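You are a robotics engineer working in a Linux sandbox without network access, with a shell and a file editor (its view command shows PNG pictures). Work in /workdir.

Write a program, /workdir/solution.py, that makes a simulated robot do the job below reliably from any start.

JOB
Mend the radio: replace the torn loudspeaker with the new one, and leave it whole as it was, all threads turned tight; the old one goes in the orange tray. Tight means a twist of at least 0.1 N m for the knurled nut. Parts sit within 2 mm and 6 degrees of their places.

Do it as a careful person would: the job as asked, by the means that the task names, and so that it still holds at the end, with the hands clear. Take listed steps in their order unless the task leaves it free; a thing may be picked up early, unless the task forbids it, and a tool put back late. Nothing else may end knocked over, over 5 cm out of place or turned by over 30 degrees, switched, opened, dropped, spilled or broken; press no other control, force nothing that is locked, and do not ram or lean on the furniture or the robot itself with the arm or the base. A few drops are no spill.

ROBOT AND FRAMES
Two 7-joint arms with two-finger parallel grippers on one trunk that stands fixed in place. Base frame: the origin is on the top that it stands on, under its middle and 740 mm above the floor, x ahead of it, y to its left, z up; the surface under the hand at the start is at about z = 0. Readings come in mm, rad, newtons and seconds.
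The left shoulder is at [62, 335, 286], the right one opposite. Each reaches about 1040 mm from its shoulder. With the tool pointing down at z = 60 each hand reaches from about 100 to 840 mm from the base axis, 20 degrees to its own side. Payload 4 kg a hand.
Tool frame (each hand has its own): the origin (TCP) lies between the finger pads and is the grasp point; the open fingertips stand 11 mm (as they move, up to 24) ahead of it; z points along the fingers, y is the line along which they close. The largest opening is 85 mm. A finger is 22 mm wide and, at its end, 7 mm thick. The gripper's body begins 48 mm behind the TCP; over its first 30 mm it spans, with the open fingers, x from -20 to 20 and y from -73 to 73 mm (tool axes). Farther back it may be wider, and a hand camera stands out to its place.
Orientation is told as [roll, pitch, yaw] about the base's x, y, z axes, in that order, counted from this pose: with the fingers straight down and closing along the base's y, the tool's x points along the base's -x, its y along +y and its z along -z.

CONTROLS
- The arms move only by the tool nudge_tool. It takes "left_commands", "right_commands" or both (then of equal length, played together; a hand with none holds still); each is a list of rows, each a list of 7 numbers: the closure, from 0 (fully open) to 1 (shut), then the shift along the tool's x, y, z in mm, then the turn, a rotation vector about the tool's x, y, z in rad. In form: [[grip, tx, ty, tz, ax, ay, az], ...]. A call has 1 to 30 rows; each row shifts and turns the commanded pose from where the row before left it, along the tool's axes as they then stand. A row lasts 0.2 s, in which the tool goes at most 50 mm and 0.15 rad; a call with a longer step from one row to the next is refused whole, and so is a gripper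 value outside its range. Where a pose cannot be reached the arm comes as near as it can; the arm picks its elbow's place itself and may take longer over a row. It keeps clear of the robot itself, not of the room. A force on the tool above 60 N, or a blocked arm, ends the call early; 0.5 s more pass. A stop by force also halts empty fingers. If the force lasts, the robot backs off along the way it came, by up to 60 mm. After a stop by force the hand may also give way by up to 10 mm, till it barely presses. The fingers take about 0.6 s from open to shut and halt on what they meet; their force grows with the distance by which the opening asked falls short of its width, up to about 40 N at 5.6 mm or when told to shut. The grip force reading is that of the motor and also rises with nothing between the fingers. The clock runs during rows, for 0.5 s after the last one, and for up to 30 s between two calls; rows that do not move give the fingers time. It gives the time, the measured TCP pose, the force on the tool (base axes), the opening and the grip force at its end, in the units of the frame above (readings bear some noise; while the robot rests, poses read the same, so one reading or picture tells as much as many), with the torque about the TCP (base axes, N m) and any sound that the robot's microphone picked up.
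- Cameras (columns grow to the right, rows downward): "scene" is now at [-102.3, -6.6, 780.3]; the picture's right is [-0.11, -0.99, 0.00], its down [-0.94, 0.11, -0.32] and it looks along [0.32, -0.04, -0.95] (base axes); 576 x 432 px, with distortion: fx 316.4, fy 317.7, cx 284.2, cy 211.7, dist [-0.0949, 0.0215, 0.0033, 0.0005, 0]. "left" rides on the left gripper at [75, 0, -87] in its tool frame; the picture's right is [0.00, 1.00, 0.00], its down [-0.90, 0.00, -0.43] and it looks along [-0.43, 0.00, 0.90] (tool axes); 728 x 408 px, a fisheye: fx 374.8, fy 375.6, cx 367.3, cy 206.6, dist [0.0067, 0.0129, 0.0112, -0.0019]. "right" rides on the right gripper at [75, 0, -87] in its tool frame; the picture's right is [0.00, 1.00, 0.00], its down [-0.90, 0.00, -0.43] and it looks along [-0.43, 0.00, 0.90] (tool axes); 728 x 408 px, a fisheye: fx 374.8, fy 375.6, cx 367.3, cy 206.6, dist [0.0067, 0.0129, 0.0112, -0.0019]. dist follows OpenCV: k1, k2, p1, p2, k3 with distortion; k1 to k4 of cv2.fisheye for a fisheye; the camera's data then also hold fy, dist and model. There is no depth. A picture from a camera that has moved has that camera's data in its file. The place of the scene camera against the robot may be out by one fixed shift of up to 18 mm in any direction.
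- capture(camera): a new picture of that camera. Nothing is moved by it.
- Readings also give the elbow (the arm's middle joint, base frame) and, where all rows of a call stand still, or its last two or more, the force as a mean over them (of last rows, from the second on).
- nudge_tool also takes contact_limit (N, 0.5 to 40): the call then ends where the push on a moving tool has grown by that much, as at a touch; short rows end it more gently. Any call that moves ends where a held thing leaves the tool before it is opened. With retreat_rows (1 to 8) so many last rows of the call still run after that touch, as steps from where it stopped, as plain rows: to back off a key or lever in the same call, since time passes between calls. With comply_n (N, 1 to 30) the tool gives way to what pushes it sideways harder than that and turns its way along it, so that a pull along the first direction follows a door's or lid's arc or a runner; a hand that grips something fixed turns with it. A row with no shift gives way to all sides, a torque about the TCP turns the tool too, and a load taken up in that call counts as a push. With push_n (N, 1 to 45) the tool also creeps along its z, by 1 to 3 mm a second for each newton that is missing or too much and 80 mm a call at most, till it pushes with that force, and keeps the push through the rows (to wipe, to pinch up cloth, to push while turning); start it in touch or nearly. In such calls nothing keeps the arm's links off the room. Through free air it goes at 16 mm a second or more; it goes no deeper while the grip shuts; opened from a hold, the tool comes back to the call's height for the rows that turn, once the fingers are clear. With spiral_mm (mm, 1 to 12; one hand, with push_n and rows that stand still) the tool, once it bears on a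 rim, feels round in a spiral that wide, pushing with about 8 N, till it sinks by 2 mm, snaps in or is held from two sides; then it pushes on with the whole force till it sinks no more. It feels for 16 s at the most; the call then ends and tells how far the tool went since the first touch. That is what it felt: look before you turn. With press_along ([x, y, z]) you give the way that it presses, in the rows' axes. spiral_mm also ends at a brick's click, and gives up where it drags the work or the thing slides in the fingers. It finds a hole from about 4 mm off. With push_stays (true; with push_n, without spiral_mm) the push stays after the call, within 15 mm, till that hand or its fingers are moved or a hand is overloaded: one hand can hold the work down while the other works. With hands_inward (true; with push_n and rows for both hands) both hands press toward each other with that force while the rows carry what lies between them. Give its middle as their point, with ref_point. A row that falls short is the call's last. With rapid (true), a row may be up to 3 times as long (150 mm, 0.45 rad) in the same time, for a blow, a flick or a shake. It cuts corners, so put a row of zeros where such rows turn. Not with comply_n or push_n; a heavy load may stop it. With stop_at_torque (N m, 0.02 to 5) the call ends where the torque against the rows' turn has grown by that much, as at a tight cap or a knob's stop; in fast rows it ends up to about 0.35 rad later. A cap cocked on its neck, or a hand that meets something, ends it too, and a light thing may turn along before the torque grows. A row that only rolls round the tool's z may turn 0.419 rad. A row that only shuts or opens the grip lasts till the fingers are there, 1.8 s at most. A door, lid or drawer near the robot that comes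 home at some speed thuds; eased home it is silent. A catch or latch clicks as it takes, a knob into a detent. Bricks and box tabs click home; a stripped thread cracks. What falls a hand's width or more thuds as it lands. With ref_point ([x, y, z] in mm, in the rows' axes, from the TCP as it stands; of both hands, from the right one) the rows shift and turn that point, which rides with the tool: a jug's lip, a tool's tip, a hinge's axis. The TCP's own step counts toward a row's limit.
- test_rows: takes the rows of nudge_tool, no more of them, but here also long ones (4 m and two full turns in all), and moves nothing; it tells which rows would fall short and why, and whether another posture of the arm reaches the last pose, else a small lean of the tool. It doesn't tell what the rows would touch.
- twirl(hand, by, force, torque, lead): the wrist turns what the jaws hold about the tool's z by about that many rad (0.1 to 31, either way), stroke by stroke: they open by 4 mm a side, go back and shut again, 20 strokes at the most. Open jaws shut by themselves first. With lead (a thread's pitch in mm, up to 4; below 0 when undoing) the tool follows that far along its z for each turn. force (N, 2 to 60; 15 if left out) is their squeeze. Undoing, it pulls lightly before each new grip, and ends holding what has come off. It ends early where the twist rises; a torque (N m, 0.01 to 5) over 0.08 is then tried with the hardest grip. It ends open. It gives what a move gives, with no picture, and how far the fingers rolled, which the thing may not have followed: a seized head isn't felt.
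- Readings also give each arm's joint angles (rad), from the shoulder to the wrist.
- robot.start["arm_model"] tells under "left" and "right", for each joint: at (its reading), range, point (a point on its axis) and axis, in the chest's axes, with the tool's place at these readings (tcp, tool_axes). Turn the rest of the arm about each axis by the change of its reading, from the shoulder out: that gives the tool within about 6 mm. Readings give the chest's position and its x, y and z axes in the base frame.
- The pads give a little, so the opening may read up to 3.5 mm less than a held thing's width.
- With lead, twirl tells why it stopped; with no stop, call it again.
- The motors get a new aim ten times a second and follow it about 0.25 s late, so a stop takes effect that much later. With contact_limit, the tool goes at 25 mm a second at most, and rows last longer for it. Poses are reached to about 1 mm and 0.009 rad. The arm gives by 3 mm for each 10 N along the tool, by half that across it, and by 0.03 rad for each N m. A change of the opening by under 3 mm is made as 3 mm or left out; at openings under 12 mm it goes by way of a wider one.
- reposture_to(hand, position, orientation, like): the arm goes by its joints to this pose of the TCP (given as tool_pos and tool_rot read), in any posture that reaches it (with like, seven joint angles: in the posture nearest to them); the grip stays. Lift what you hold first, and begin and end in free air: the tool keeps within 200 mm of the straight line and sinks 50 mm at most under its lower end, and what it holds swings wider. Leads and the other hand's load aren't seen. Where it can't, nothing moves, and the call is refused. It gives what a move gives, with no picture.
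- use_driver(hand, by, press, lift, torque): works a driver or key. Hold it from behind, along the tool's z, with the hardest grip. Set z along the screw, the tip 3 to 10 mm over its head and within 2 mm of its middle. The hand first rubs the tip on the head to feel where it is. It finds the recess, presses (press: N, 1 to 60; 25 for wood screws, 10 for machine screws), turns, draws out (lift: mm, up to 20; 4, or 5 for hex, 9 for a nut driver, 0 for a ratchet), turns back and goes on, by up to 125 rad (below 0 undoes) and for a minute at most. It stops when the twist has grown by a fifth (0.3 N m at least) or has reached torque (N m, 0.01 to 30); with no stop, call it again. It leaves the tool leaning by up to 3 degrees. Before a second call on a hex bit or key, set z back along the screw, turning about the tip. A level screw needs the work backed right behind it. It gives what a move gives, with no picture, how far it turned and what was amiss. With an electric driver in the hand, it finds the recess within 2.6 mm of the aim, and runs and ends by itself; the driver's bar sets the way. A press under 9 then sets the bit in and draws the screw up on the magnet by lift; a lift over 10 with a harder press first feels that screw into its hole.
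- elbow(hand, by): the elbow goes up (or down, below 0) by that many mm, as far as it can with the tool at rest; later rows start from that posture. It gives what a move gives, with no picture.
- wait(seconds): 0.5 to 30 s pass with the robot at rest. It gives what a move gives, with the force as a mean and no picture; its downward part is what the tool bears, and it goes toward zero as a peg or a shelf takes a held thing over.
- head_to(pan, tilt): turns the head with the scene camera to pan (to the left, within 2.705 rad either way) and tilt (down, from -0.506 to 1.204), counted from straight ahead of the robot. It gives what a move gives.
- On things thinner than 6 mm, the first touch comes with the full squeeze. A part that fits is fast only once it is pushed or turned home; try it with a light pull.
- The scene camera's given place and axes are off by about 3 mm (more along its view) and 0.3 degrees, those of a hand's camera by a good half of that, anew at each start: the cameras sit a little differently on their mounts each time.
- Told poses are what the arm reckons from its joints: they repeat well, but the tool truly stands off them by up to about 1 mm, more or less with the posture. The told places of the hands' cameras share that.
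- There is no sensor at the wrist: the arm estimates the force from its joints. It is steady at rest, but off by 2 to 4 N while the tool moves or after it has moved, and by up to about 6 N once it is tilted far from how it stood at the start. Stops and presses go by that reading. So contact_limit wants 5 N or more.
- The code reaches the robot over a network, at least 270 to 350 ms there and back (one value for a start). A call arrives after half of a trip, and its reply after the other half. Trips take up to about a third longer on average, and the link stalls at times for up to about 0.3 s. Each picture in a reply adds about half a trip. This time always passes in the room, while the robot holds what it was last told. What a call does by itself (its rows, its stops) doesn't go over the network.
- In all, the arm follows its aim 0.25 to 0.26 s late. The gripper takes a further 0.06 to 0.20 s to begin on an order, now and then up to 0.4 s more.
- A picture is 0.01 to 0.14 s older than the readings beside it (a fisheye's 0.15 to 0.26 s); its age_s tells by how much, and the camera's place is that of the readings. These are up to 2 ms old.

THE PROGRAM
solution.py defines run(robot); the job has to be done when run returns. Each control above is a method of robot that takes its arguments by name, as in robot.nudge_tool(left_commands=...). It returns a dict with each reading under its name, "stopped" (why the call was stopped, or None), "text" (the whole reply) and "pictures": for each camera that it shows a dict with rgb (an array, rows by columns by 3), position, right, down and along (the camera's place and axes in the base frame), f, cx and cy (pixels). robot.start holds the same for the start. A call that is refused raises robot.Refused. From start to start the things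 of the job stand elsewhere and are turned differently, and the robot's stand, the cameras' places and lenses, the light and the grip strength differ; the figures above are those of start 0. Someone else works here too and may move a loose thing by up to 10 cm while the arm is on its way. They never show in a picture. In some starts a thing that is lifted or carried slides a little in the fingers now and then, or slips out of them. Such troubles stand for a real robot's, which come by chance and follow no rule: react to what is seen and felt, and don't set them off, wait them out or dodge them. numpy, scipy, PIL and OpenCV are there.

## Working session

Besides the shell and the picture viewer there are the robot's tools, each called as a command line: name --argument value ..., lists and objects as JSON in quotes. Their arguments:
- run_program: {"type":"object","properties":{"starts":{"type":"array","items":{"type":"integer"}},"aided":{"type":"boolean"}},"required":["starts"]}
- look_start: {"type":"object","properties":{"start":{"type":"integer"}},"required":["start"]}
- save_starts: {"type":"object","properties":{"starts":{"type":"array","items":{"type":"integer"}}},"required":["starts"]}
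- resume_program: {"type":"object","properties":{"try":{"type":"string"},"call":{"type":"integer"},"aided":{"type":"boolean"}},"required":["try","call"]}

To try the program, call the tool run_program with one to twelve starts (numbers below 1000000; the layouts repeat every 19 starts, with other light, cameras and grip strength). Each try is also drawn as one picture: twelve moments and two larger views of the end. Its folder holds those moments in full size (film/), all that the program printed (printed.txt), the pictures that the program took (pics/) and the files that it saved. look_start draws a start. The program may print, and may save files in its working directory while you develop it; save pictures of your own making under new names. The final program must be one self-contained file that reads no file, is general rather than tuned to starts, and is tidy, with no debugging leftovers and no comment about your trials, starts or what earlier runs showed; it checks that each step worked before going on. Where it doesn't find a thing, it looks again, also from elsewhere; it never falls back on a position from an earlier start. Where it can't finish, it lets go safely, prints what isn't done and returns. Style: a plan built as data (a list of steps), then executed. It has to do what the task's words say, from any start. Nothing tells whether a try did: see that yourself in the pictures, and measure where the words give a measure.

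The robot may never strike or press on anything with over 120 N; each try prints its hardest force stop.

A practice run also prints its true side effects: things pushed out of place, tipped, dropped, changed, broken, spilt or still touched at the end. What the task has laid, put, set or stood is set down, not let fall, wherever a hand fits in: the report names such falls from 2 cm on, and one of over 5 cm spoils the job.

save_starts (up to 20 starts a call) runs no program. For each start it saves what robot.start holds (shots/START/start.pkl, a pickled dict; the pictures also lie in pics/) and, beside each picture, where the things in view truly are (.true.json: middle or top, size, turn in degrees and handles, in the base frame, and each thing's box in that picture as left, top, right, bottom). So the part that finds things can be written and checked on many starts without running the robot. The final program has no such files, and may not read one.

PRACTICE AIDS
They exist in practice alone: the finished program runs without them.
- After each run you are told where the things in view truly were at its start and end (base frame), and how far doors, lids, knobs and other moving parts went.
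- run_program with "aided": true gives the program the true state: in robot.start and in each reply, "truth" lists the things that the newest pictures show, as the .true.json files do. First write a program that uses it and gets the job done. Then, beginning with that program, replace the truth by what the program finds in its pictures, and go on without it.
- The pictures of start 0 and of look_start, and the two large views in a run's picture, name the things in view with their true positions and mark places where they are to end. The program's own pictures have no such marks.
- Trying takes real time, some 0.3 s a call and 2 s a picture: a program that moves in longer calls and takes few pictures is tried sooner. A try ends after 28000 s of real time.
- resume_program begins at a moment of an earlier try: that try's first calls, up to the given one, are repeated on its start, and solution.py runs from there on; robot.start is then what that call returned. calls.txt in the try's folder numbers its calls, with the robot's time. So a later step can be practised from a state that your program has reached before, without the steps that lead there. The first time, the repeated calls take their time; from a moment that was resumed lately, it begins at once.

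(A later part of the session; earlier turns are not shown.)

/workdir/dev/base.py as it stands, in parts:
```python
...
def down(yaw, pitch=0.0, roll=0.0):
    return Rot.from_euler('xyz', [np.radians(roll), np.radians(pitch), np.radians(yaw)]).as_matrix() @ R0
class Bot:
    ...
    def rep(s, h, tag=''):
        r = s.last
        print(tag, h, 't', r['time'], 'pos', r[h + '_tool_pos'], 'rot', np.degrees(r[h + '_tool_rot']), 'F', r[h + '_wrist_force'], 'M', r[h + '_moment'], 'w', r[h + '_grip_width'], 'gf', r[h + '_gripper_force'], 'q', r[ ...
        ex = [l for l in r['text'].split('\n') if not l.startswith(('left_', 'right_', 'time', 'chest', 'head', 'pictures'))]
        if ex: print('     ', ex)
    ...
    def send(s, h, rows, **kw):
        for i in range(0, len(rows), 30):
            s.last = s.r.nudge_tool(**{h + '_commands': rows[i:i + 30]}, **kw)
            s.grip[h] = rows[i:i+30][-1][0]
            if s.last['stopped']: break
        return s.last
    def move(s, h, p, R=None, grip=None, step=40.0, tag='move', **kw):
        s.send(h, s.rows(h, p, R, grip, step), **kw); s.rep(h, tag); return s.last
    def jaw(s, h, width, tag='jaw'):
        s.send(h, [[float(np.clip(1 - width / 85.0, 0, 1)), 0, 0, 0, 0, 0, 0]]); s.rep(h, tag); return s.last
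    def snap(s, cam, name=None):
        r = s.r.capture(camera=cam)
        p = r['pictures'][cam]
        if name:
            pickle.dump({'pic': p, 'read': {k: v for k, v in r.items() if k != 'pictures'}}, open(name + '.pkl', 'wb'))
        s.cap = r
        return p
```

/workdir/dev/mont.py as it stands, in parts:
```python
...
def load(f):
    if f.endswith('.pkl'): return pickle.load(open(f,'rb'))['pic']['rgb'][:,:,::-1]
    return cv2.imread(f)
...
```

View /workdir/pics/a.png

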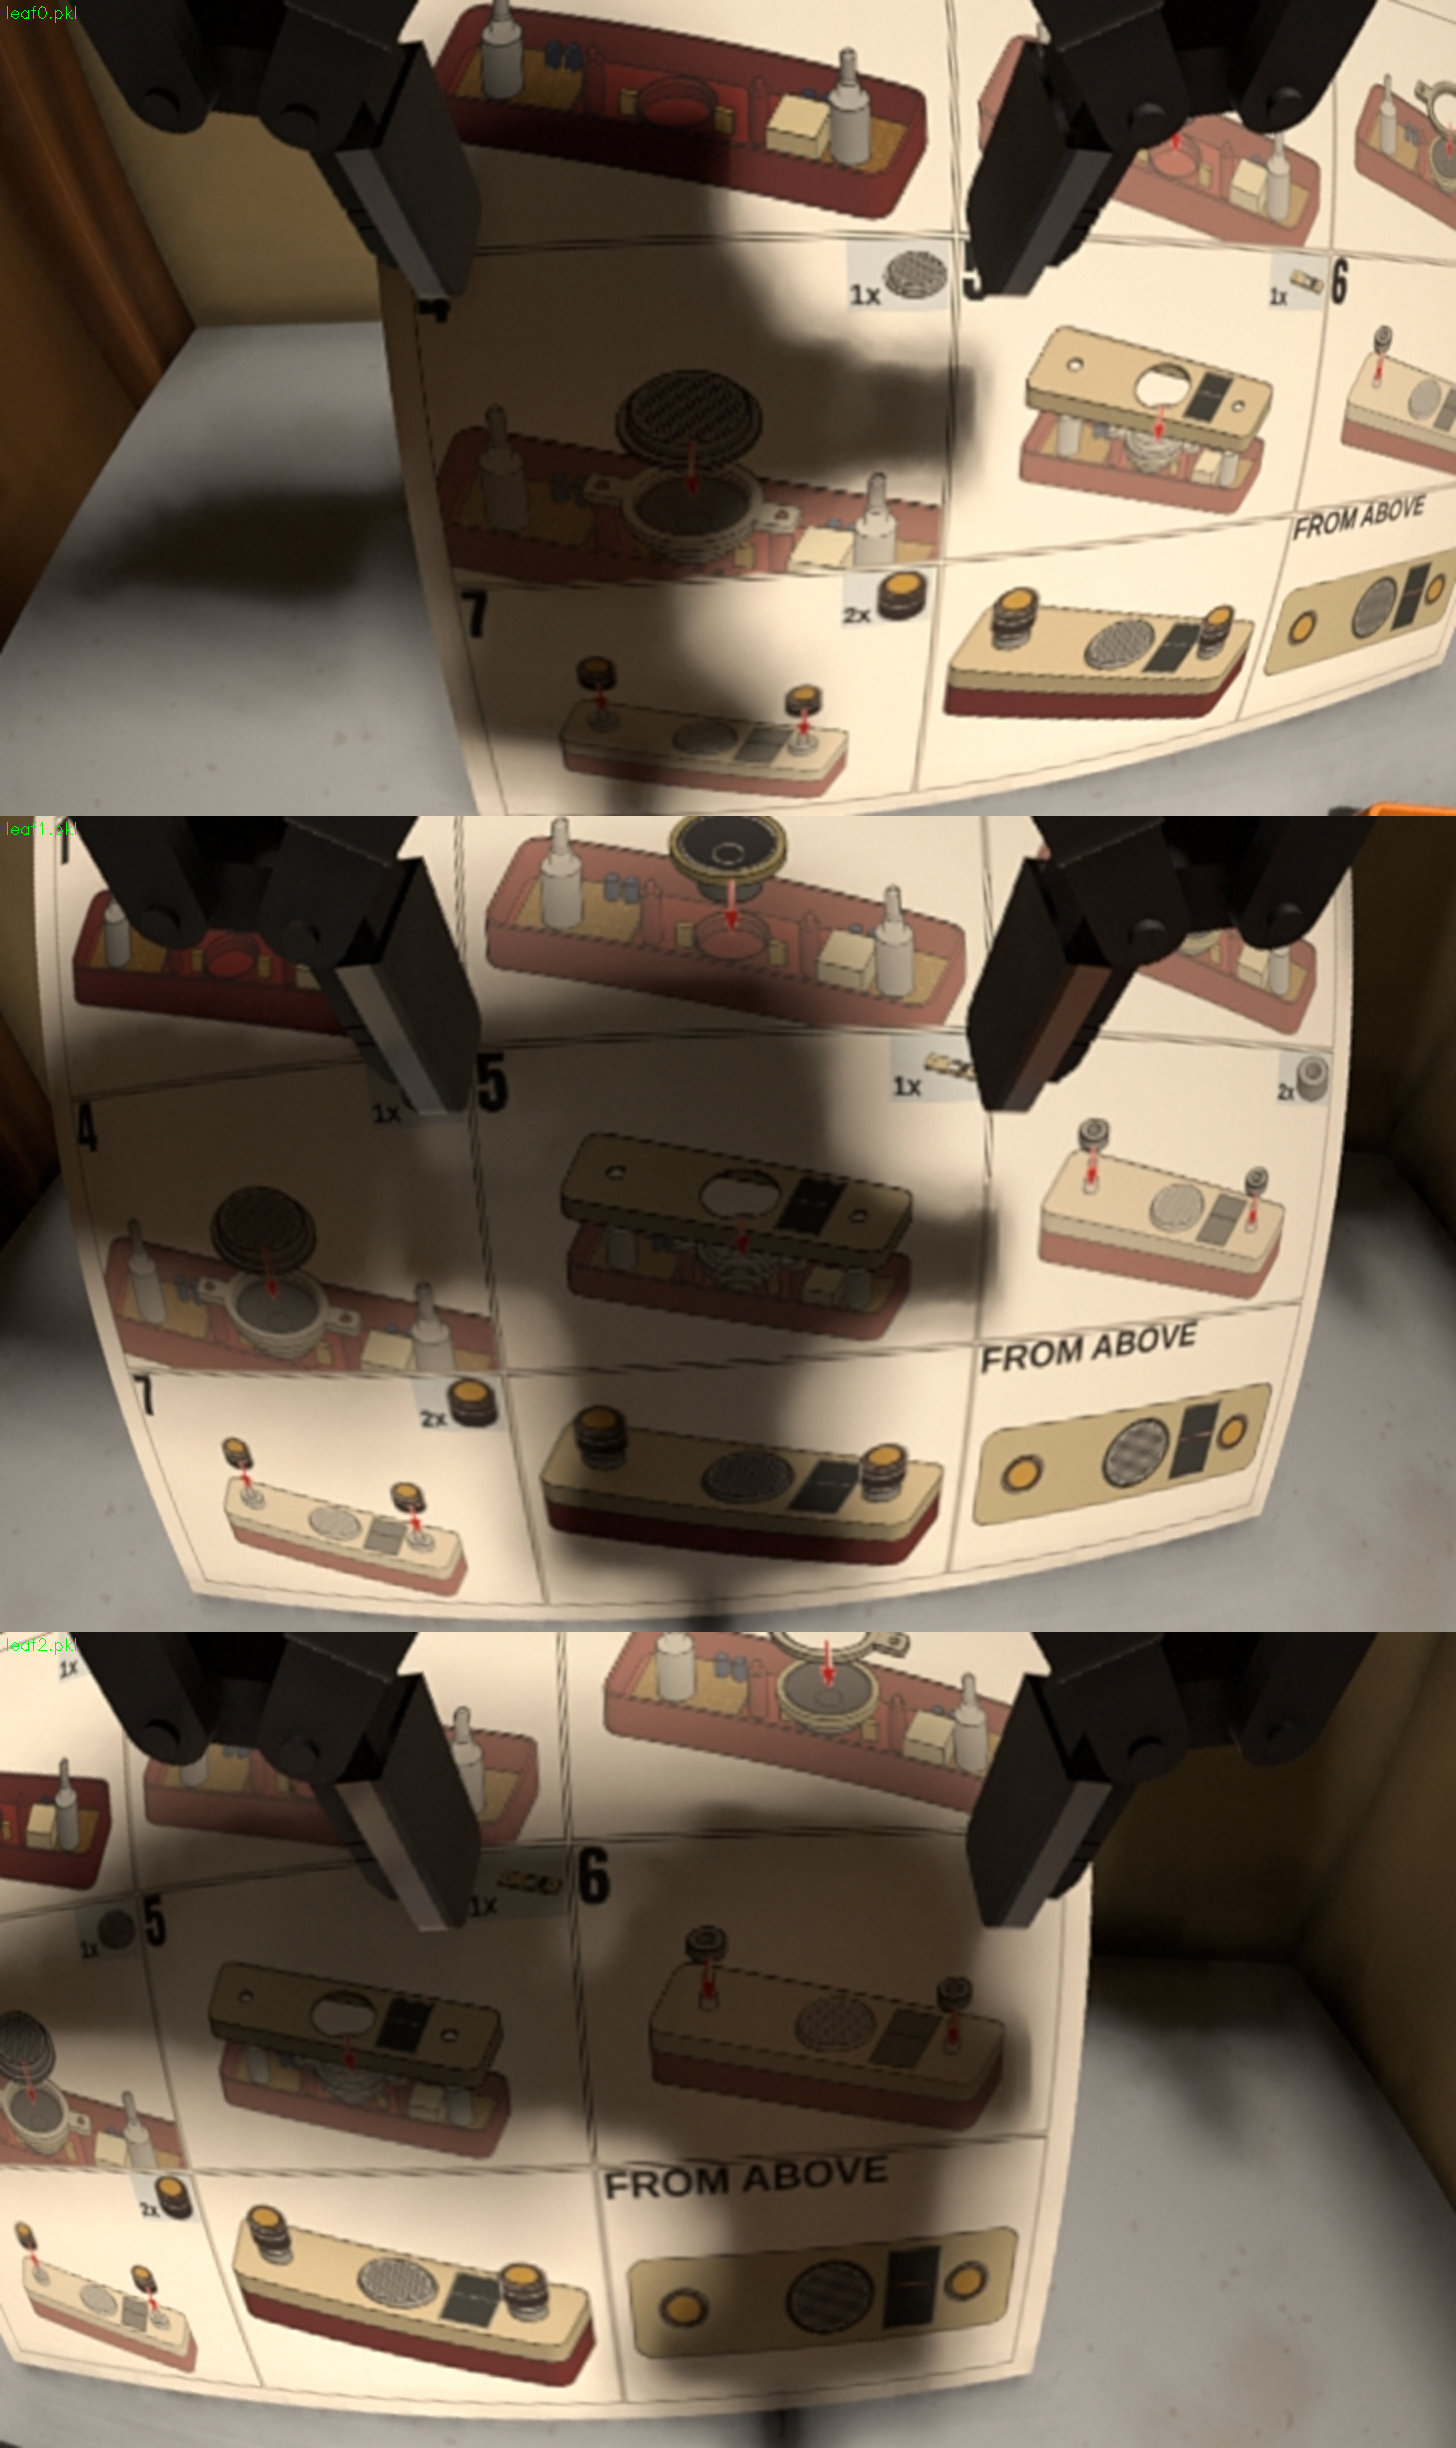

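View /workdir/pics/b.png

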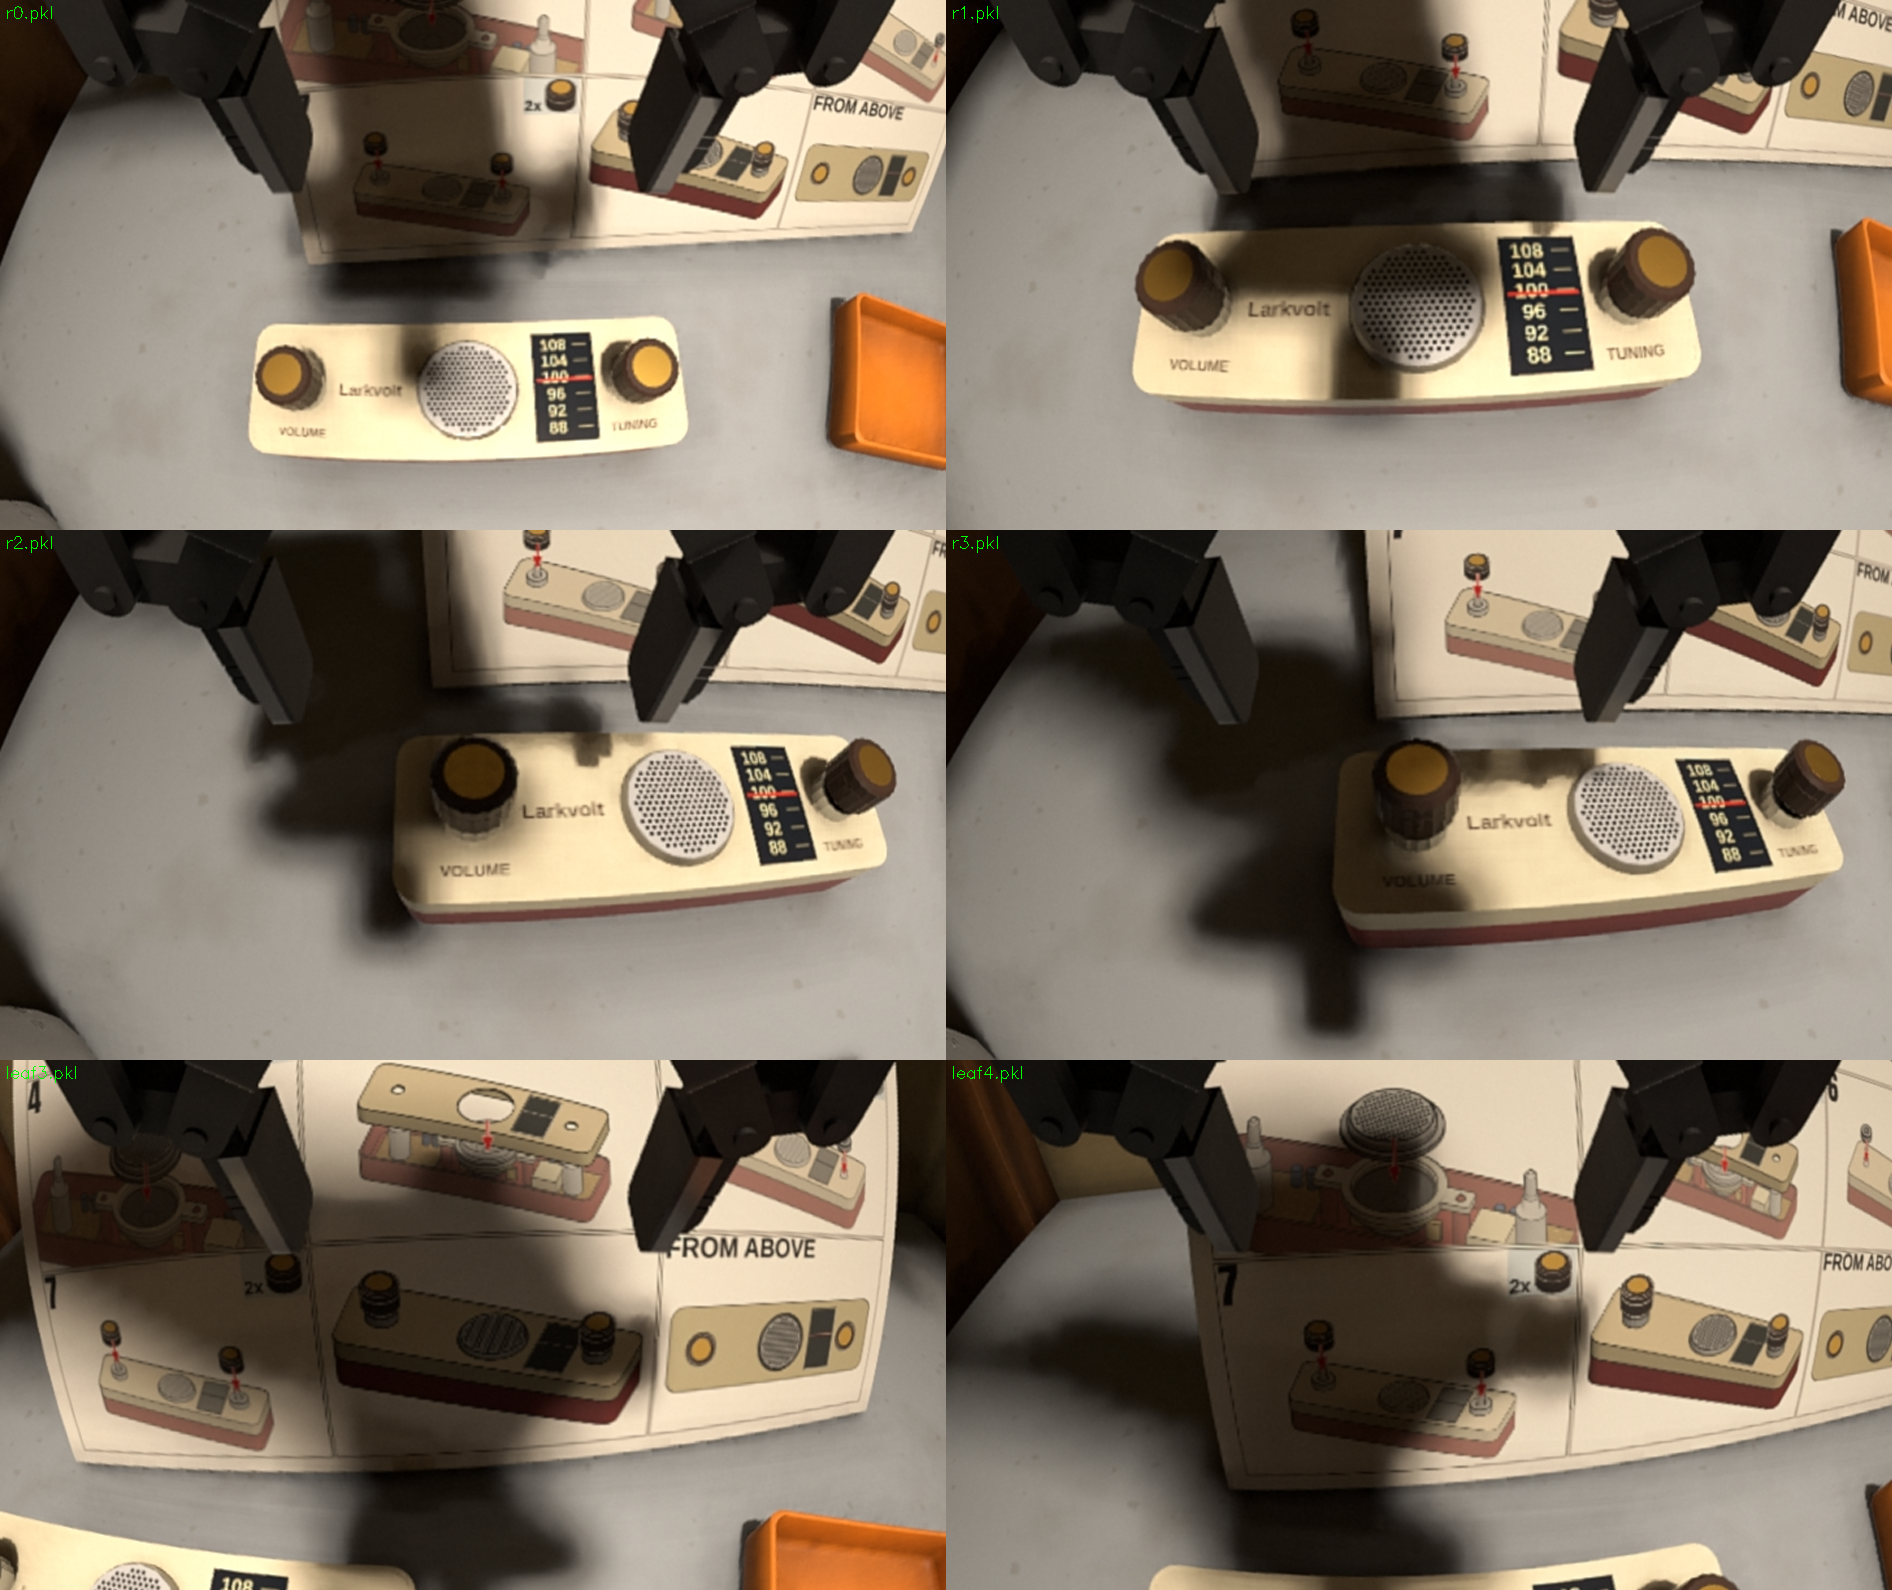

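```bash
cd /workdir; cat >> dev/base.py <<'EOF'
    def truth(s, cam='scene', names=None):
        s.snap(cam)
        for t in s.cap.get('truth', []):
            if 'centre' in t and t['name'] not in ('leaflet',) and (names is None or any(n in t['name'] for n in names)):
                print('      T', t['name'], t['centre'], t['size'], t['yaw'], t['tilt'], t['foot_top_z'])
        return s.cap.get('truth', [])
EOF
sed -i "s/ex = \[l for l in r\['text'\].split('\\\\n') if not l.startswith(('left_', 'right_', 'time', 'chest', 'head', 'pictures'))\]/ex = [l for l in r['text'].split('\\\\n') if not l.startswith(('left_', 'right_', 'time', 'chest', 'head', 'pictures', 'left joints', 'right joints'))]/; s/, 'q', r\[h + '_joint angles'\], 'STOP' , r\['stopped'\], list(r.get('pictures', {})))/, r['stopped'] or '')/" dev/base.py; grep -n "ex = \|print(tag" dev/base.py
cat > dev/e2.py <<'EOF'
def run(robot):
    b = Bot(robot)
    h='right'
    b.move('right', [250,-300,300])
    b.move('left', [260, 100, 337])
    # finger length by touching the table
    for w in (85,60,46,24,10):
        b.move(h,[200,-170+0,40] if w!=85 else [200,-170,100], down(90), grip=1-w/85)
        if w==85: b.move(h,[200,-170,40])
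        b.move(h,[200,-170,0],step=2,contact_limit=6,tag='touch %d'%w)
        b.last=robot.wait(seconds=0.5); b.rep(h,'wait')
        b.move(h,[200,-170,40])
    b.move(h,[200,-170,150]); b.move(h,[250,-300,300],down(0))
    h='left'
    b.move(h,[191,45,120],down(3),grip=0.5)
    b.move(h,[191,45,74],down(3))
    b.snap(h,'k0')
    b.jaw(h,0)
    b.snap(h,'k1')
    for i in range(8):
        b.send(h,[[1,0,0,-1.5,0,0,0]]*2+[[1,0,0,0,0,0,0]]*3); b.rep(h,'pull')
        b.truth(h,['case','knob'])
    b.snap(h,'k2')
EOF
cat dev/base.py dev/e2.py > solution.py
```

```text
16:        print(tag, h, 't', r['time'], 'pos', r[h + '_tool_pos'], 'rot', np.degrees(r[h + '_tool_rot']), 'F', r[h + '_wrist_force'], 'M', r[h + '_moment'], 'w', r[h + '_grip_width'], 'gf', r[h + '_gripper_force'], r['stopped'] or '')
17:        ex = [l for l in r['text'].split('\n') if not l.startswith(('left_', 'right_', 'time', 'chest', 'head', 'pictures', 'left joints', 'right joints'))]
```

run_program --starts '[8]' --aided true

```text
start 8: the program ran to its end; ended at 69 s after 48 calls; force stops 0; side effects: none; picture: runs/004_start8/film.png
truly, at the start (base frame, mm): radio case middle [180.0, -14.0, 29.0], turned -75.0 degrees; new loudspeaker middle [135.0, 177.0, 12.0], turned 63.0 degrees; speaker grille middle [180.0, -14.0, 34.0], turned -75.0 degrees; radio front panel middle [180.0, -14.0, 29.0], turned -75.0 degrees; knurled nut middle [162.0, 53.0, 40.0], turned -75.0 degrees; radio knob middle [162.0, 53.0, 56.0], turned -75.0 degrees; knurled nut middle [198.0, -82.0, 40.0], turned -75.0 degrees; radio knob middle [198.0, -82.0, 56.0], turned -75.0 degrees; orange tray top [130.0, -190.0, 4.0], turned -90.0 degrees; leaflet middle [364.0, -37.0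, 133.0], turned -90.0 degrees; orange tray middle [130.0, -190.0, 13.0], turned -90.0 degrees
truly, at the end (base frame, mm): radio case middle [180.0, -14.0, 29.0], turned -75.0 degrees; new loudspeaker middle [135.0, 177.0, 12.0], turned 63.0 degrees; speaker grille middle [180.0, -14.0, 34.0], turned -75.0 degrees; radio front panel middle [180.0, -14.0, 29.0], turned -75.0 degrees; knurled nut middle [162.0, 53.0, 40.0], turned -75.0 degrees; radio knob middle [162.0, 53.0, 56.0], turned -75.0 degrees; knurled nut middle [198.0, -82.0, 40.0], turned -75.0 degrees; radio knob middle [198.0, -82.0, 56.0], turned -75.0 degrees; orange tray top [111.0, -192.0, 4.0], turned -88.0 degrees; leaflet middle [364.0, -37.0, 133.0], turned -90.0 degrees; orange tray middle [111.0, -192.0, 13.0], turned -88.0 degrees
ft t 54.5 pos [191.0, 44.2, 79.5] rot [0.   0.11 2.98] F [0.2, -1.0, 3.0] M [0.07, -0.09, -0.08] w 0.0 gf 25.8 
      T radio case [180.0, -14.0, 29.0] [190.0, 58.0, 58.0] -75.0 0 [0.0, 58.0]
      T radio knob [162.0, 53.0, 56.0] [24.0, 24.0, 16.0] -75.0 0 [48.0, 64.0]
      T radio knob [198.0, -82.0, 56.0] [24.0, 24.0, 16.0] -75.0 0 [48.0, 64.0]
pull left t 56.7 pos [191.0, 44.3, 83.1] rot [0.   0.11 2.98] F [0.6, -2.1, 1.8] M [0.28, 0.01, 0.0] w 0.0 gf 25.8 
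      T radio case [180.0, -14.0, 29.0] [190.0, 58.0, 58.0] -75.0 0 [0.0, 58.0]
      T radio knob [162.0, 53.0, 56.0] [24.0, 24.0, 16.0] -75.0 0 [48.0, 64.0]
      T radio knob [198.0, -82.0, 56.0] [24.0, 24.0, 16.0] -75.0 0 [48.0, 64.0]
pull left t 58.9 pos [191.0, 44.5, 85.9] rot [-0.11  0.11  2.98] F [0.0, -1.7, 1.6] M [0.24, -0.05, -0.03] w 0.0 gf 25.7 
      T radio case [180.0, -14.0, 29.0] [190.0, 58.0, 58.0] -75.0 0 [0.0, 58.0]
      T radio knob [162.0, 53.0, 56.0] [24.0, 24.0, 16.0] -75.0 0 [48.0, 64.0]
      T radio knob [198.0, -82.0, 56.0] [24.0, 24.0, 16.0] -75.0 0 [48.0, 64.0]
pull left t 61.3 pos [190.9, 44.4, 88.5] rot [0.   0.11 2.98] F [-0.2, -0.4, 0.0] M [0.05, -0.16, -0.03] w 0.0 gf 26.1 
      T radio case [180.0, -14.0, 29.0] [190.0, 58.0, 58.0] -75.0 0 [0.0, 58.0]
      T radio knob [162.0, 53.0, 56.0] [24.0, 24.0, 16.0] -75.0 0 [48.0, 64.0]
      T radio knob [198.0, -82.0, 56.0] [24.0, 24.0, 16.0] -75.0 0 [48.0, 64.0]
pull left t 63.5 pos [190.8, 44.4, 91.4] rot [0.   0.11 2.98] F [-0.6, -0.2, 1.4] M [0.05, -0.26, -0.04] w 0.0 gf 25.9 
      T radio case [180.0, -14.0, 29.0] [190.0, 58.0, 58.0] -75.0 0 [0.0, 58.0]
      T radio knob [162.0, 53.0, 56.0] [24.0, 24.0, 16.0] -75.0 0 [48.0, 64.0]
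      T radio knob [198.0, -82.0, 56.0] [24.0, 24.0, 16.0] -75.0 0 [48.0, 64.0]
pull left t 65.8 pos [191.9, 44.8, 95.2] rot [0.   0.11 2.98] F [-1.0, -1.8, 0.8] M [0.2, -0.25, -0.06] w 0.0 gf 25.6 
      T radio case [180.0, -14.0, 29.0] [190.0, 58.0, 58.0] -75.0 0 [0.0, 58.0]
      T radio knob [162.0, 53.0, 56.0] [24.0, 24.0, 16.0] -75.0 0 [48.0, 64.0]
      T radio knob [198.0, -82.0, 56.0] [24.0, 24.0, 16.0] -75.0 0 [48.0, 64.0]
pull left t 68.0 pos [191.4, 45.0, 97.8] rot [0.   0.11 2.98] F [-0.9, -1.0, 0.6] M [0.15, -0.16, 0.0] w 0.0 gf 25.2 
      T radio case [180.0, -14.0, 29.0] [190.0, 58.0, 58.0] -75.0 0 [0.0, 58.0]
      T radio knob [162.0, 53.0, 56.0] [24.0, 24.0, 16.0] -75.0 0 [48.0, 64.0]
      T radio knob [198.0, -82.0, 56.0] [24.0, 24.0, 16.0] -75.0 0 [48.0, 64.0]
```

```bash
cd /workdir; grep -v "^      T" runs/004_start8/printed.txt | head -40 | cut -c1-260
```

```text
move right t 1.7 pos [250.3, -299.9, 299.2] rot [-0.11 -0.4   0.11] F [0.2, 1.2, -0.7] M [0.0, -0.01, 0.06] w 85.1 gf 0.1 
move left t 3.3 pos [259.3, 99.6, 337.1] rot [ 0.   -0.29 -0.11] F [-0.9, -2.4, 0.4] M [0.39, -0.18, 0.06] w 85.1 gf 0.2 
move right t 6.6 pos [200.2, -170.5, 99.9] rot [ 0.   0.  89.9] F [-1.4, 1.0, -2.2] M [-0.05, -0.3, 0.07] w 85.1 gf 0.0 
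move right t 7.9 pos [200.7, -169.3, 71.3] rot [ 0.11  0.29 89.9 ] F [-1.3, 1.5, -1.3] M [-0.15, -0.25, 0.13] w 85.1 gf 0.1 
      ['right hand out of reach, approached as far as the arm can: row 2 (row 2: joint 4 at its end (1 is at the shoulder); short by 31.0 mm and 0.0 rad)']
touch 85 right t 12.3 pos [203.3, -166.1, 48.6] rot [ 0.8   0.97 89.78] F [-2.6, 0.4, 0.0] M [-0.01, -0.32, 0.08] w 85.1 gf 0.0 
wait right t 13.6 pos [203.3, -165.9, 48.8] rot [ 0.8   0.86 89.78] F [-2.8, 0.3, -0.1] M [0.0, -0.33, 0.08] w 85.1 gf 0.1 
move right t 14.6 pos [203.4, -166.0, 48.7] rot [ 0.8   0.86 89.78] F [-2.8, 0.4, 0.0] M [-0.01, -0.33, 0.08] w 85.1 gf 0.0 
      ['right hand out of reach, approached as far as the arm can: row 1 (row 1: joint 4 at its end (1 is at the shoulder); short by 12.0 mm and 0.0 rad)']
move right t 16.1 pos [203.2, -166.2, 47.5] rot [ 0.8   0.86 89.78] F [-2.9, 0.2, -0.1] M [0.03, -0.35, 0.09] w 60.3 gf 0.0 
      ['right hand out of reach, approached as far as the arm can: row 1 (row 1: joint 4 at its end (1 is at the shoulder); short by 10.0 mm and 0.017 rad)']
touch 60 right t 17.9 pos [204.2, -165.2, 43.8] rot [ 1.09  0.86 90.01] F [-1.6, -0.6, -0.6] M [-0.05, -0.23, 0.05] w 60.3 gf 0.1 stopped in row 5 (right hand): the force on the tool changed by as much as was asked; the commanded pose now lies on the row's lin
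      ["stopped in row 5 (right hand): the force on the tool changed by as much as was asked; the commanded pose now lies on the row's line, as far along as the tool got"]
wait right t 19.2 pos [204.2, -165.1, 43.9] rot [ 0.97  0.92 90.01] F [-1.6, -0.2, -0.7] M [-0.06, -0.23, 0.03] w 60.3 gf 0.8 
move right t 20.2 pos [204.1, -165.0, 43.9] rot [ 1.09  0.92 90.01] F [-1.8, 0.0, -0.8] M [-0.07, -0.23, 0.04] w 60.3 gf 0.7 
      ['right hand out of reach, approached as far as the arm can: row 1 (row 1: joint 4 at its end (1 is at the shoulder); short by 8.0 mm and 0.0 rad)']
move right t 21.7 pos [204.4, -165.5, 43.7] rot [ 0.92  1.09 89.9 ] F [-1.0, 0.7, 1.1] M [-0.15, -0.2, 0.06] w 47.4 gf 0.4 
      ['right hand out of reach, approached as far as the arm can: row 1 (row 1: joint 4 at its end (1 is at the shoulder); short by 7.0 mm and 0.017 rad)']
touch 46 right t 24.1 pos [204.9, -165.5, 33.9] rot [ 1.38  1.26 89.9 ] F [-1.8, -1.3, -0.3] M [0.2, -0.27, 0.12] w 46.2 gf 0.2 stopped in row 8 (right hand): the force on the tool changed by as much as was asked; the commanded pose now lies on the row's line,
      ['right hand out of reach, approached as far as the arm can: row 7 (row 7: joint 4 at its end (1 is at the shoulder); short by 4.0 mm and 0.0 rad)', "stopped in row 8 (right hand): the force on the tool changed by as much as was asked; the commanded pose
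wait right t 25.4 pos [204.8, -164.3, 33.6] rot [ 1.49  1.32 90.01] F [-1.9, -1.7, 1.4] M [0.27, -0.26, 0.1] w 46.2 gf 0.5 
move right t 26.5 pos [200.7, -168.2, 39.8] rot [ 1.49  1.66 90.01] F [-1.4, 0.7, -2.6] M [-0.07, -0.31, -0.03] w 46.2 gf 0.1 
move right t 28.0 pos [200.9, -168.3, 39.7] rot [ 1.43  1.66 90.01] F [-1.4, 0.8, -2.6] M [-0.08, -0.32, -0.03] w 24.4 gf 0.1 
      ['right hand out of reach, approached as far as the arm can: row 1 (row 1: joint 4 at its end (1 is at the shoulder); short by 4.0 mm and 0.052 rad)']
touch 24 right t 30.8 pos [202.1, -167.1, 24.6] rot [ 1.78  1.89 90.01] F [-2.7, 1.2, 2.7] M [-0.12, -0.43, 0.21] w 24.4 gf 0.0 stopped in row 10 (right hand): the force on the tool changed by as much as was asked; the commanded pose now lies on the row's line
      ['right hand out of reach, approached as far as the arm can: row 10 (row 10: joint 4 at its end (1 is at the shoulder); short by 3.0 mm and 0.0 rad)', "stopped in row 10 (right hand): the force on the tool changed by as much as was asked; the commanded p
wait right t 32.1 pos [202.5, -167.1, 24.4] rot [ 1.72  1.78 90.01] F [-2.4, 0.7, 5.4] M [-0.07, -0.45, 0.2] w 24.4 gf 0.4 
move right t 33.1 pos [200.1, -169.8, 37.9] rot [ 1.72  2.12 90.01] F [-1.5, 2.4, -0.8] M [-0.25, -0.24, 0.03] w 24.4 gf 0.1 
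move right t 34.6 pos [200.1, -169.3, 37.8] rot [ 1.78  2.23 90.01] F [-1.8, 2.1, -1.3] M [-0.19, -0.28, 0.09] w 10.4 gf 0.0 
touch 10 right t 37.1 pos [201.9, -168.8, 24.8] rot [ 1.66  2.18 89.9 ] F [-1.7, 0.8, 0.1] M [-0.09, -0.17, 0.17] w 10.4 gf 0.1 stopped in row 9 (right hand): the force on the tool changed by as much as was asked; the commanded pose now lies on the row's line,
      ["stopped in row 9 (right hand): the force on the tool changed by as much as was asked; the commanded pose now lies on the row's line, as far along as the tool got"]
wait right t 38.4 pos [202.0, -168.7, 24.8] rot [ 1.66  2.18 90.01] F [-1.6, 0.8, -0.2] M [-0.08, -0.16, 0.17] w 10.4 gf 0.1 
move right t 39.4 pos [200.4, -170.4, 40.4] rot [ 1.6   2.18 89.9 ] F [-0.6, 0.9, -1.0] M [-0.06, -0.02, 0.04] w 10.4 gf 0.0 
move right t 41.8 pos [199.5, -169.4, 149.8] rot [ 1.49  2.12 90.01] F [-1.9, 1.7, -2.2] M [-0.18, -0.2, 0.09] w 10.4 gf 0.1 
move right t 45.0 pos [250.1, -300.0, 300.2] rot [-0.11  0.11 -0.11] F [-4.3, 0.3, -2.6] M [0.07, -0.61, 0.05] w 10.4 gf 0.1 
move left t 46.9 pos [190.6, 45.8, 120.5] rot [0.11 0.11 2.98] F [0.1, 0.2, 3.1] M [0.02, 0.01, 0.15] w 42.9 gf 0.0 
move left t 48.1 pos [191.2, 45.3, 73.7] rot [0.   0.17 2.98] F [1.2, -1.2, 2.0] M [0.12, 0.01, 0.01] w 42.9 gf 0.1 
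jaw left t 50.0 pos [191.4, 44.2, 73.6] rot [0.   0.11 2.98] F [0.5, -1.3, 1.4] M [0.21, -0.14, 0.03] w 0.0 gf 25.8 
pull left t 52.2 pos [191.2, 44.1, 76.7] rot [-0.11  0.11  2.98] F [-0.2, -1.1, 0.2] M [0.07, -0.15, -0.01] w 0.0 gf 25.9 
pull left t 54.5 pos [191.0, 44.2, 79.5] rot [0.   0.11 2.98] F [0.2, -1.0, 3.0] M [0.07, -0.09, -0.08] w 0.0 gf 25.8 
```

run_program --starts '[0]' --aided true

```text
start 0: the program ran to its end; ended at 151 s after 47 calls; force stops 0; side effects: pressed on wally- with the arm or base; picture: runs/005_start0/film.png
truly, at the start (base frame, mm): radio case middle [195.0, -25.0, 29.0], turned -87.0 degrees; new loudspeaker middle [163.0, 142.0, 12.0], turned -171.0 degrees; speaker grille middle [195.0, -25.0, 34.0], turned -87.0 degrees; radio front panel middle [195.0, -25.0, 29.0], turned -87.0 degrees; knurled nut middle [191.0, 45.0, 40.0], turned -87.0 degrees; radio knob middle [191.0, 45.0, 56.0], turned -87.0 degrees; knurled nut middle [198.0, -95.0, 40.0], turned -87.0 degrees; radio knob middle [198.0, -95.0, 56.0], turned -87.0 degrees; orange tray top [80.0, -190.0, 4.0], turned -90.0 degrees; leaflet middle [351.0, 28.0, 133.0], turned -87.0 degrees; orange tray middle [80.0, -190.0, 13.0], turned -90.0 degrees
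truly, at the end (base frame, mm): radio case middle [195.0, -25.0, 29.0], turned -87.0 degrees; new loudspeaker middle [163.0, 142.0, 12.0], turned -171.0 degrees; speaker grille middle [195.0, -25.0, 34.0], turned -87.0 degrees; radio front panel middle [195.0, -25.0, 29.0], turned -87.0 degrees; radio knob middle [191.0, 45.0, 56.0], turned -87.0 degrees; knurled nut middle [198.0, -95.0, 40.0], turned -87.0 degrees; radio knob middle [198.0, -95.0, 56.0], turned -87.0 degrees; orange tray top [80.0, -190.0, 4.0], turned -90.0 degrees; orange tray middle [80.0, -190.0, 13.0], turned -90.0 degrees; leaflet middle [351.0, 28.0, 133.0], turned -87.0 degrees
0]
pull left t 139.8 pos [259.7, 98.9, 348.8] rot [ 0.11 -0.52  0.11] F [-0.8, -0.1, -1.9] M [-0.05, -0.22, -0.07] w 0.0 gf 31.1 
      ['the right upper arm leant on something, up to 193 N', 'hardest press of base, trunk or arm so far: 383 N', 'stops so far: 23']
      T radio case [195.0, -25.0, 29.0] [190.0, 58.0, 58.0] -87.0 0 [0.0, 58.0]
      T radio knob [191.0, 45.0, 56.0] [24.0, 24.0, 16.0] -87.0 0 [48.0, 64.0]
      T radio knob [198.0, -95.0, 56.0] [24.0, 24.0, 16.0] -87.0 0 [48.0, 64.0]
pull left t 142.3 pos [260.1, 98.6, 351.4] rot [ 0.17 -0.52  0.11] F [0.9, 1.6, -2.6] M [-0.28, 0.06, -0.08] w 0.0 gf 31.8 
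      ['the right upper arm leant on something, up to 190 N', 'hardest press of base, trunk or arm so far: 383 N', 'stops so far: 23']
      T radio case [195.0, -25.0, 29.0] [190.0, 58.0, 58.0] -87.0 0 [0.0, 58.0]
      T radio knob [191.0, 45.0, 56.0] [24.0, 24.0, 16.0] -87.0 0 [48.0, 64.0]
      T radio knob [198.0, -95.0, 56.0] [24.0, 24.0, 16.0] -87.0 0 [48.0, 64.0]
pull left t 144.7 pos [259.8, 98.5, 354.5] rot [ 0.17 -0.52  0.11] F [1.1, 0.5, -1.3] M [-0.15, 0.17, -0.06] w 0.0 gf 31.6 
      ['the right upper arm leant on something, up to 187 N', 'hardest press of base, trunk or arm so far: 383 N', 'stops so far: 23']
      T radio case [195.0, -25.0, 29.0] [190.0, 58.0, 58.0] -87.0 0 [0.0, 58.0]
      T radio knob [191.0, 45.0, 56.0] [24.0, 24.0, 16.0] -87.0 0 [48.0, 64.0]
      T radio knob [198.0, -95.0, 56.0] [24.0, 24.0, 16.0] -87.0 0 [48.0, 64.0]
pull left t 147.0 pos [259.7, 98.4, 357.6] rot [ 0.11 -0.52  0.11] F [-1.0, 1.3, -1.4] M [-0.34, -0.11, -0.03] w 0.0 gf 31.4 
      ['the right upper arm leant on something, up to 185 N', 'hardest press of base, trunk or arm so far: 383 N', 'stops so far: 23']
      T radio case [195.0, -25.0, 29.0] [190.0, 58.0, 58.0] -87.0 0 [0.0, 58.0]
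      T radio knob [191.0, 45.0, 56.0] [24.0, 24.0, 16.0] -87.0 0 [48.0, 64.0]
      T radio knob [198.0, -95.0, 56.0] [24.0, 24.0, 16.0] -87.0 0 [48.0, 64.0]
pull left t 149.4 pos [259.9, 98.2, 360.3] rot [ 0.11 -0.52  0.11] F [-0.8, 1.6, -0.1] M [-0.32, -0.06, -0.02] w 0.0 gf 31.2 
      ['the right upper arm leant on something, up to 182 N', 'hardest press of base, trunk or arm so far: 383 N', 'stops so far: 23']
      T radio case [195.0, -25.0, 29.0] [190.0, 58.0, 58.0] -87.0 0 [0.0, 58.0]
      T radio knob [191.0, 45.0, 56.0] [24.0, 24.0, 16.0] -87.0 0 [48.0, 64.0]
      T radio knob [198.0, -95.0, 56.0] [24.0, 24.0, 16.0] -87.0 0 [48.0, 64.0]
```

```bash
cd /workdir; grep -v "^      T" runs/005_start0/printed.txt | head -14 | cut -c1-420
```

```text
move right t 1.6 pos [249.6, -299.7, 299.8] rot [ 0.23 -0.11 -0.11] F [-0.6, 0.1, 0.9] M [0.23, -0.09, -0.08] w 85.1 gf 0.0 
move left t 3.2 pos [259.6, 100.5, 336.7] rot [-0.17 -0.17  0.  ] F [-0.6, -0.5, -0.6] M [0.05, -0.05, -0.18] w 85.1 gf 0.1 
move right t 6.9 pos [205.0, -178.6, 115.6] rot [ 0.11  0.17 83.42] F [-1.0, 0.4, 0.1] M [0.14, -0.15, 0.05] w 85.1 gf 0.1 
      ['right hand out of reach, approached as far as the arm can: row 12 (row 12: joint 4, 7 at its end (1 is at the shoulder); short by 18.0 mm and 0.122 rad)']
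move right t 8.0 pos [205.5, -177.0, 113.4] rot [ 0.    0.17 83.31] F [-1.0, 0.1, 0.7] M [0.2, -0.17, 0.2] w 85.1 gf 0.1 
      ['right hand out of reach, approached as far as the arm can: row 1 (row 1: joint 4, 7 at its end (1 is at the shoulder); short by 35.0 mm and 0.0 rad)']
touch 85 right t 12.8 pos [210.5, -179.4, 116.1] rot [-1.2   0.11 82.68] F [-0.4, 0.1, -0.9] M [0.1, 0.02, 0.06] w 85.1 gf 0.0 stopped in row 3 (right hand): the arm was blocked (upper arm on something outside); the commanded pose is now the measured one
      ['the right upper arm leant on something, up to 249 N', 'hardest press of base, trunk or arm so far: 247 N', 'stops so far: 1', 'stopped in row 3 (right hand): the arm was blocked (upper arm on something outside); the commanded pose is now the measured one']
wait right t 15.6 pos [203.1, -177.4, 112.3] rot [ 0.4   0.4  83.31] F [-1.5, -0.5, 0.4] M [0.24, -0.33, 0.12] w 85.1 gf 0.1 
      ['the right upper arm leant on something, up to 378 N', 'hardest press of base, trunk or arm so far: 377 N', 'stops so far: 1']
move right t 17.6 pos [208.3, -179.3, 114.5] rot [-0.8   0.4  82.91] F [-1.7, 0.7, -1.2] M [0.31, -0.21, 0.09] w 85.1 gf 0.1 stopped in row 1 (right hand): the arm was blocked (upper arm on something outside); the commanded pose is now the measured one
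      ['right hand out of reach, approached as far as the arm can: row 1 (row 1: joint 1, 4 at its end (1 is at the shoulder); short by 30.0 mm and 0.0 rad)', 'the right upper arm leant on something, up to 166 N', 'hardest press of base, trunk or arm so far: 377 N', 'stops so far: 2', 'stopped in row 1 (right hand): the arm was blocked (upper arm on something outside); the commanded pose is now the measured one']
move right t 19.9 pos [208.9, -181.4, 116.1] rot [-1.38  0.63 82.79] F [-0.7, 0.3, 0.6] M [0.07, -0.01, 0.17] w 60.5 gf 0.1 stopped in row 1 (right hand): the arm was blocked (upper arm on something outside); the commanded pose is now the measured one
      ['right hand out of reach, approached as far as the arm can: row 1 (row 1: joint 1, 4 at its end (1 is at the shoulder); short by 30.0 mm and 0.052 rad)', 'the right upper arm leant on something, up to 253 N', 'hardest press of base, trunk or arm so far: 377 N', 'stops so far: 3', 'stopped in row 1 (right hand): the arm was blocked (upper arm on something outside); the commanded pose is now the measured one']
```

View /workdir/runs/005_start0/film.png

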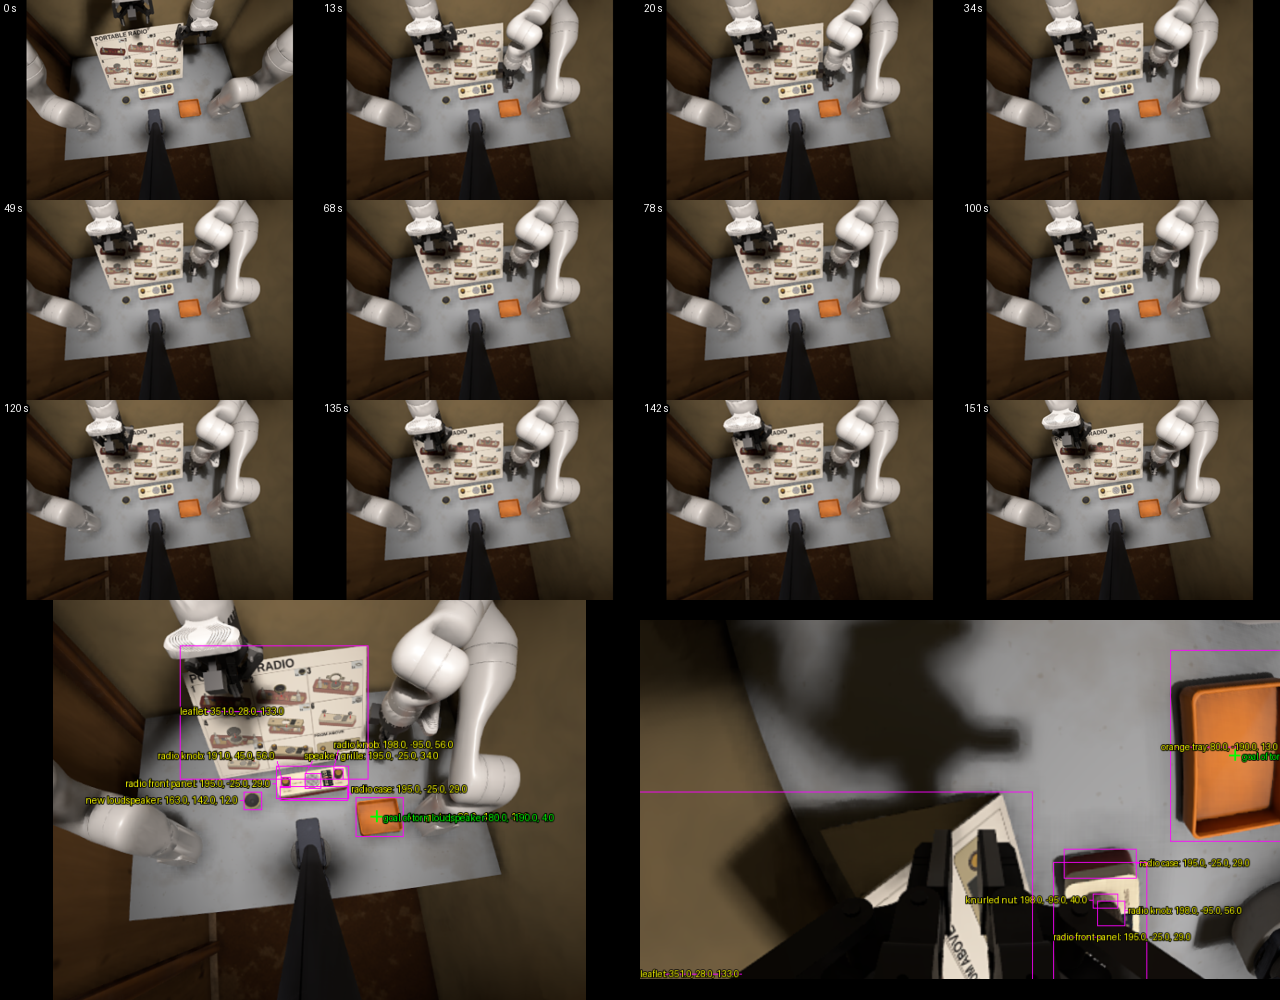

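```bash
cd /workdir; cat > dev/cam.py <<'EOF'
import numpy as np, cv2
def project(pic, P):
    P=np.asarray(P,float); d=P-np.asarray(pic['position'])
    x=d@np.asarray(pic['right']); y=d@np.asarray(pic['down']); z=d@np.asarray(pic['along']); k=pic['dist']
    if pic['model']=='fisheye':
        r=np.hypot(x,y)+1e-9; t=np.arctan2(r,z); t2=t*t
        s=t*(1+t2*(k[0]+t2*(k[1]+t2*(k[2]+t2*k[3]))))/r
        u,v=x*s,y*s
    else:
        z=np.maximum(z,1e-3); a,b=x/z,y/z; r2=np.minimum(a*a+b*b,4); s=1+r2*(k[0]+r2*(k[1]+r2*k[4]))
        u=a*s+2*k[2]*a*b+k[3]*(r2+2*a*a); v=b*s+k[2]*(r2+2*b*b)+2*k[3]*a*b
    return np.stack([pic['cx']+pic['f']*u,pic['cy']+pic['fy']*v],-1)
def ortho(pic,z,x0,x1,y0,y1,res):
    xs=np.arange(x1,x0,-res); ys=np.arange(y1,y0,-res)
    X,Y=np.meshgrid(xs,ys,indexing='ij')
    uv=project(pic,np.stack([X,Y,np.full_like(X,z)],-1)).astype(np.float32)
    return cv2.remap(pic['rgb'],uv[...,0],uv[...,1],cv2.INTER_CUBIC)
EOF
python3 -c "
import sys; sys.path.insert(0,'dev')
from cam import *
import pickle
ims=[]
for s in range(19):
    d=pickle.load(open(f'shots/{s}/start.pkl','rb'))
    i=np.ascontiguousarray(ortho(d['pictures']['scene'],0,-400.,600,-600.,600,2.5)[:,:,::-1])
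    i=(255*(i/255.)**0.7).astype(np.uint8)
    for x in range(-400,600,100): cv2.line(i,(0,int((600-x)/2.5)),(480,int((600-x)/2.5)),(0,160,0) if x else (0,0,255),1)
    for y in range(-600,600,100): cv2.line(i,(int((600-y)/2.5),0),(int((600-y)/2.5),400),(0,160,0) if y else (0,0,255),1)
    for sg in (1,-1): cv2.circle(i,(int((600-330*sg)/2.5),int(540/2.5)),int(240/2.5),(255,255,0),1)
    cv2.putText(i,str(s),(5,25),0,0.8,(0,255,255),2)
    ims.append(i)
ims.append(ims[0]*0)
cv2.imwrite('pics/all.png',np.vstack([np.hstack(ims[r*4:r*4+4]) for r in range(5)]))
"
```

```text
(no output)
```

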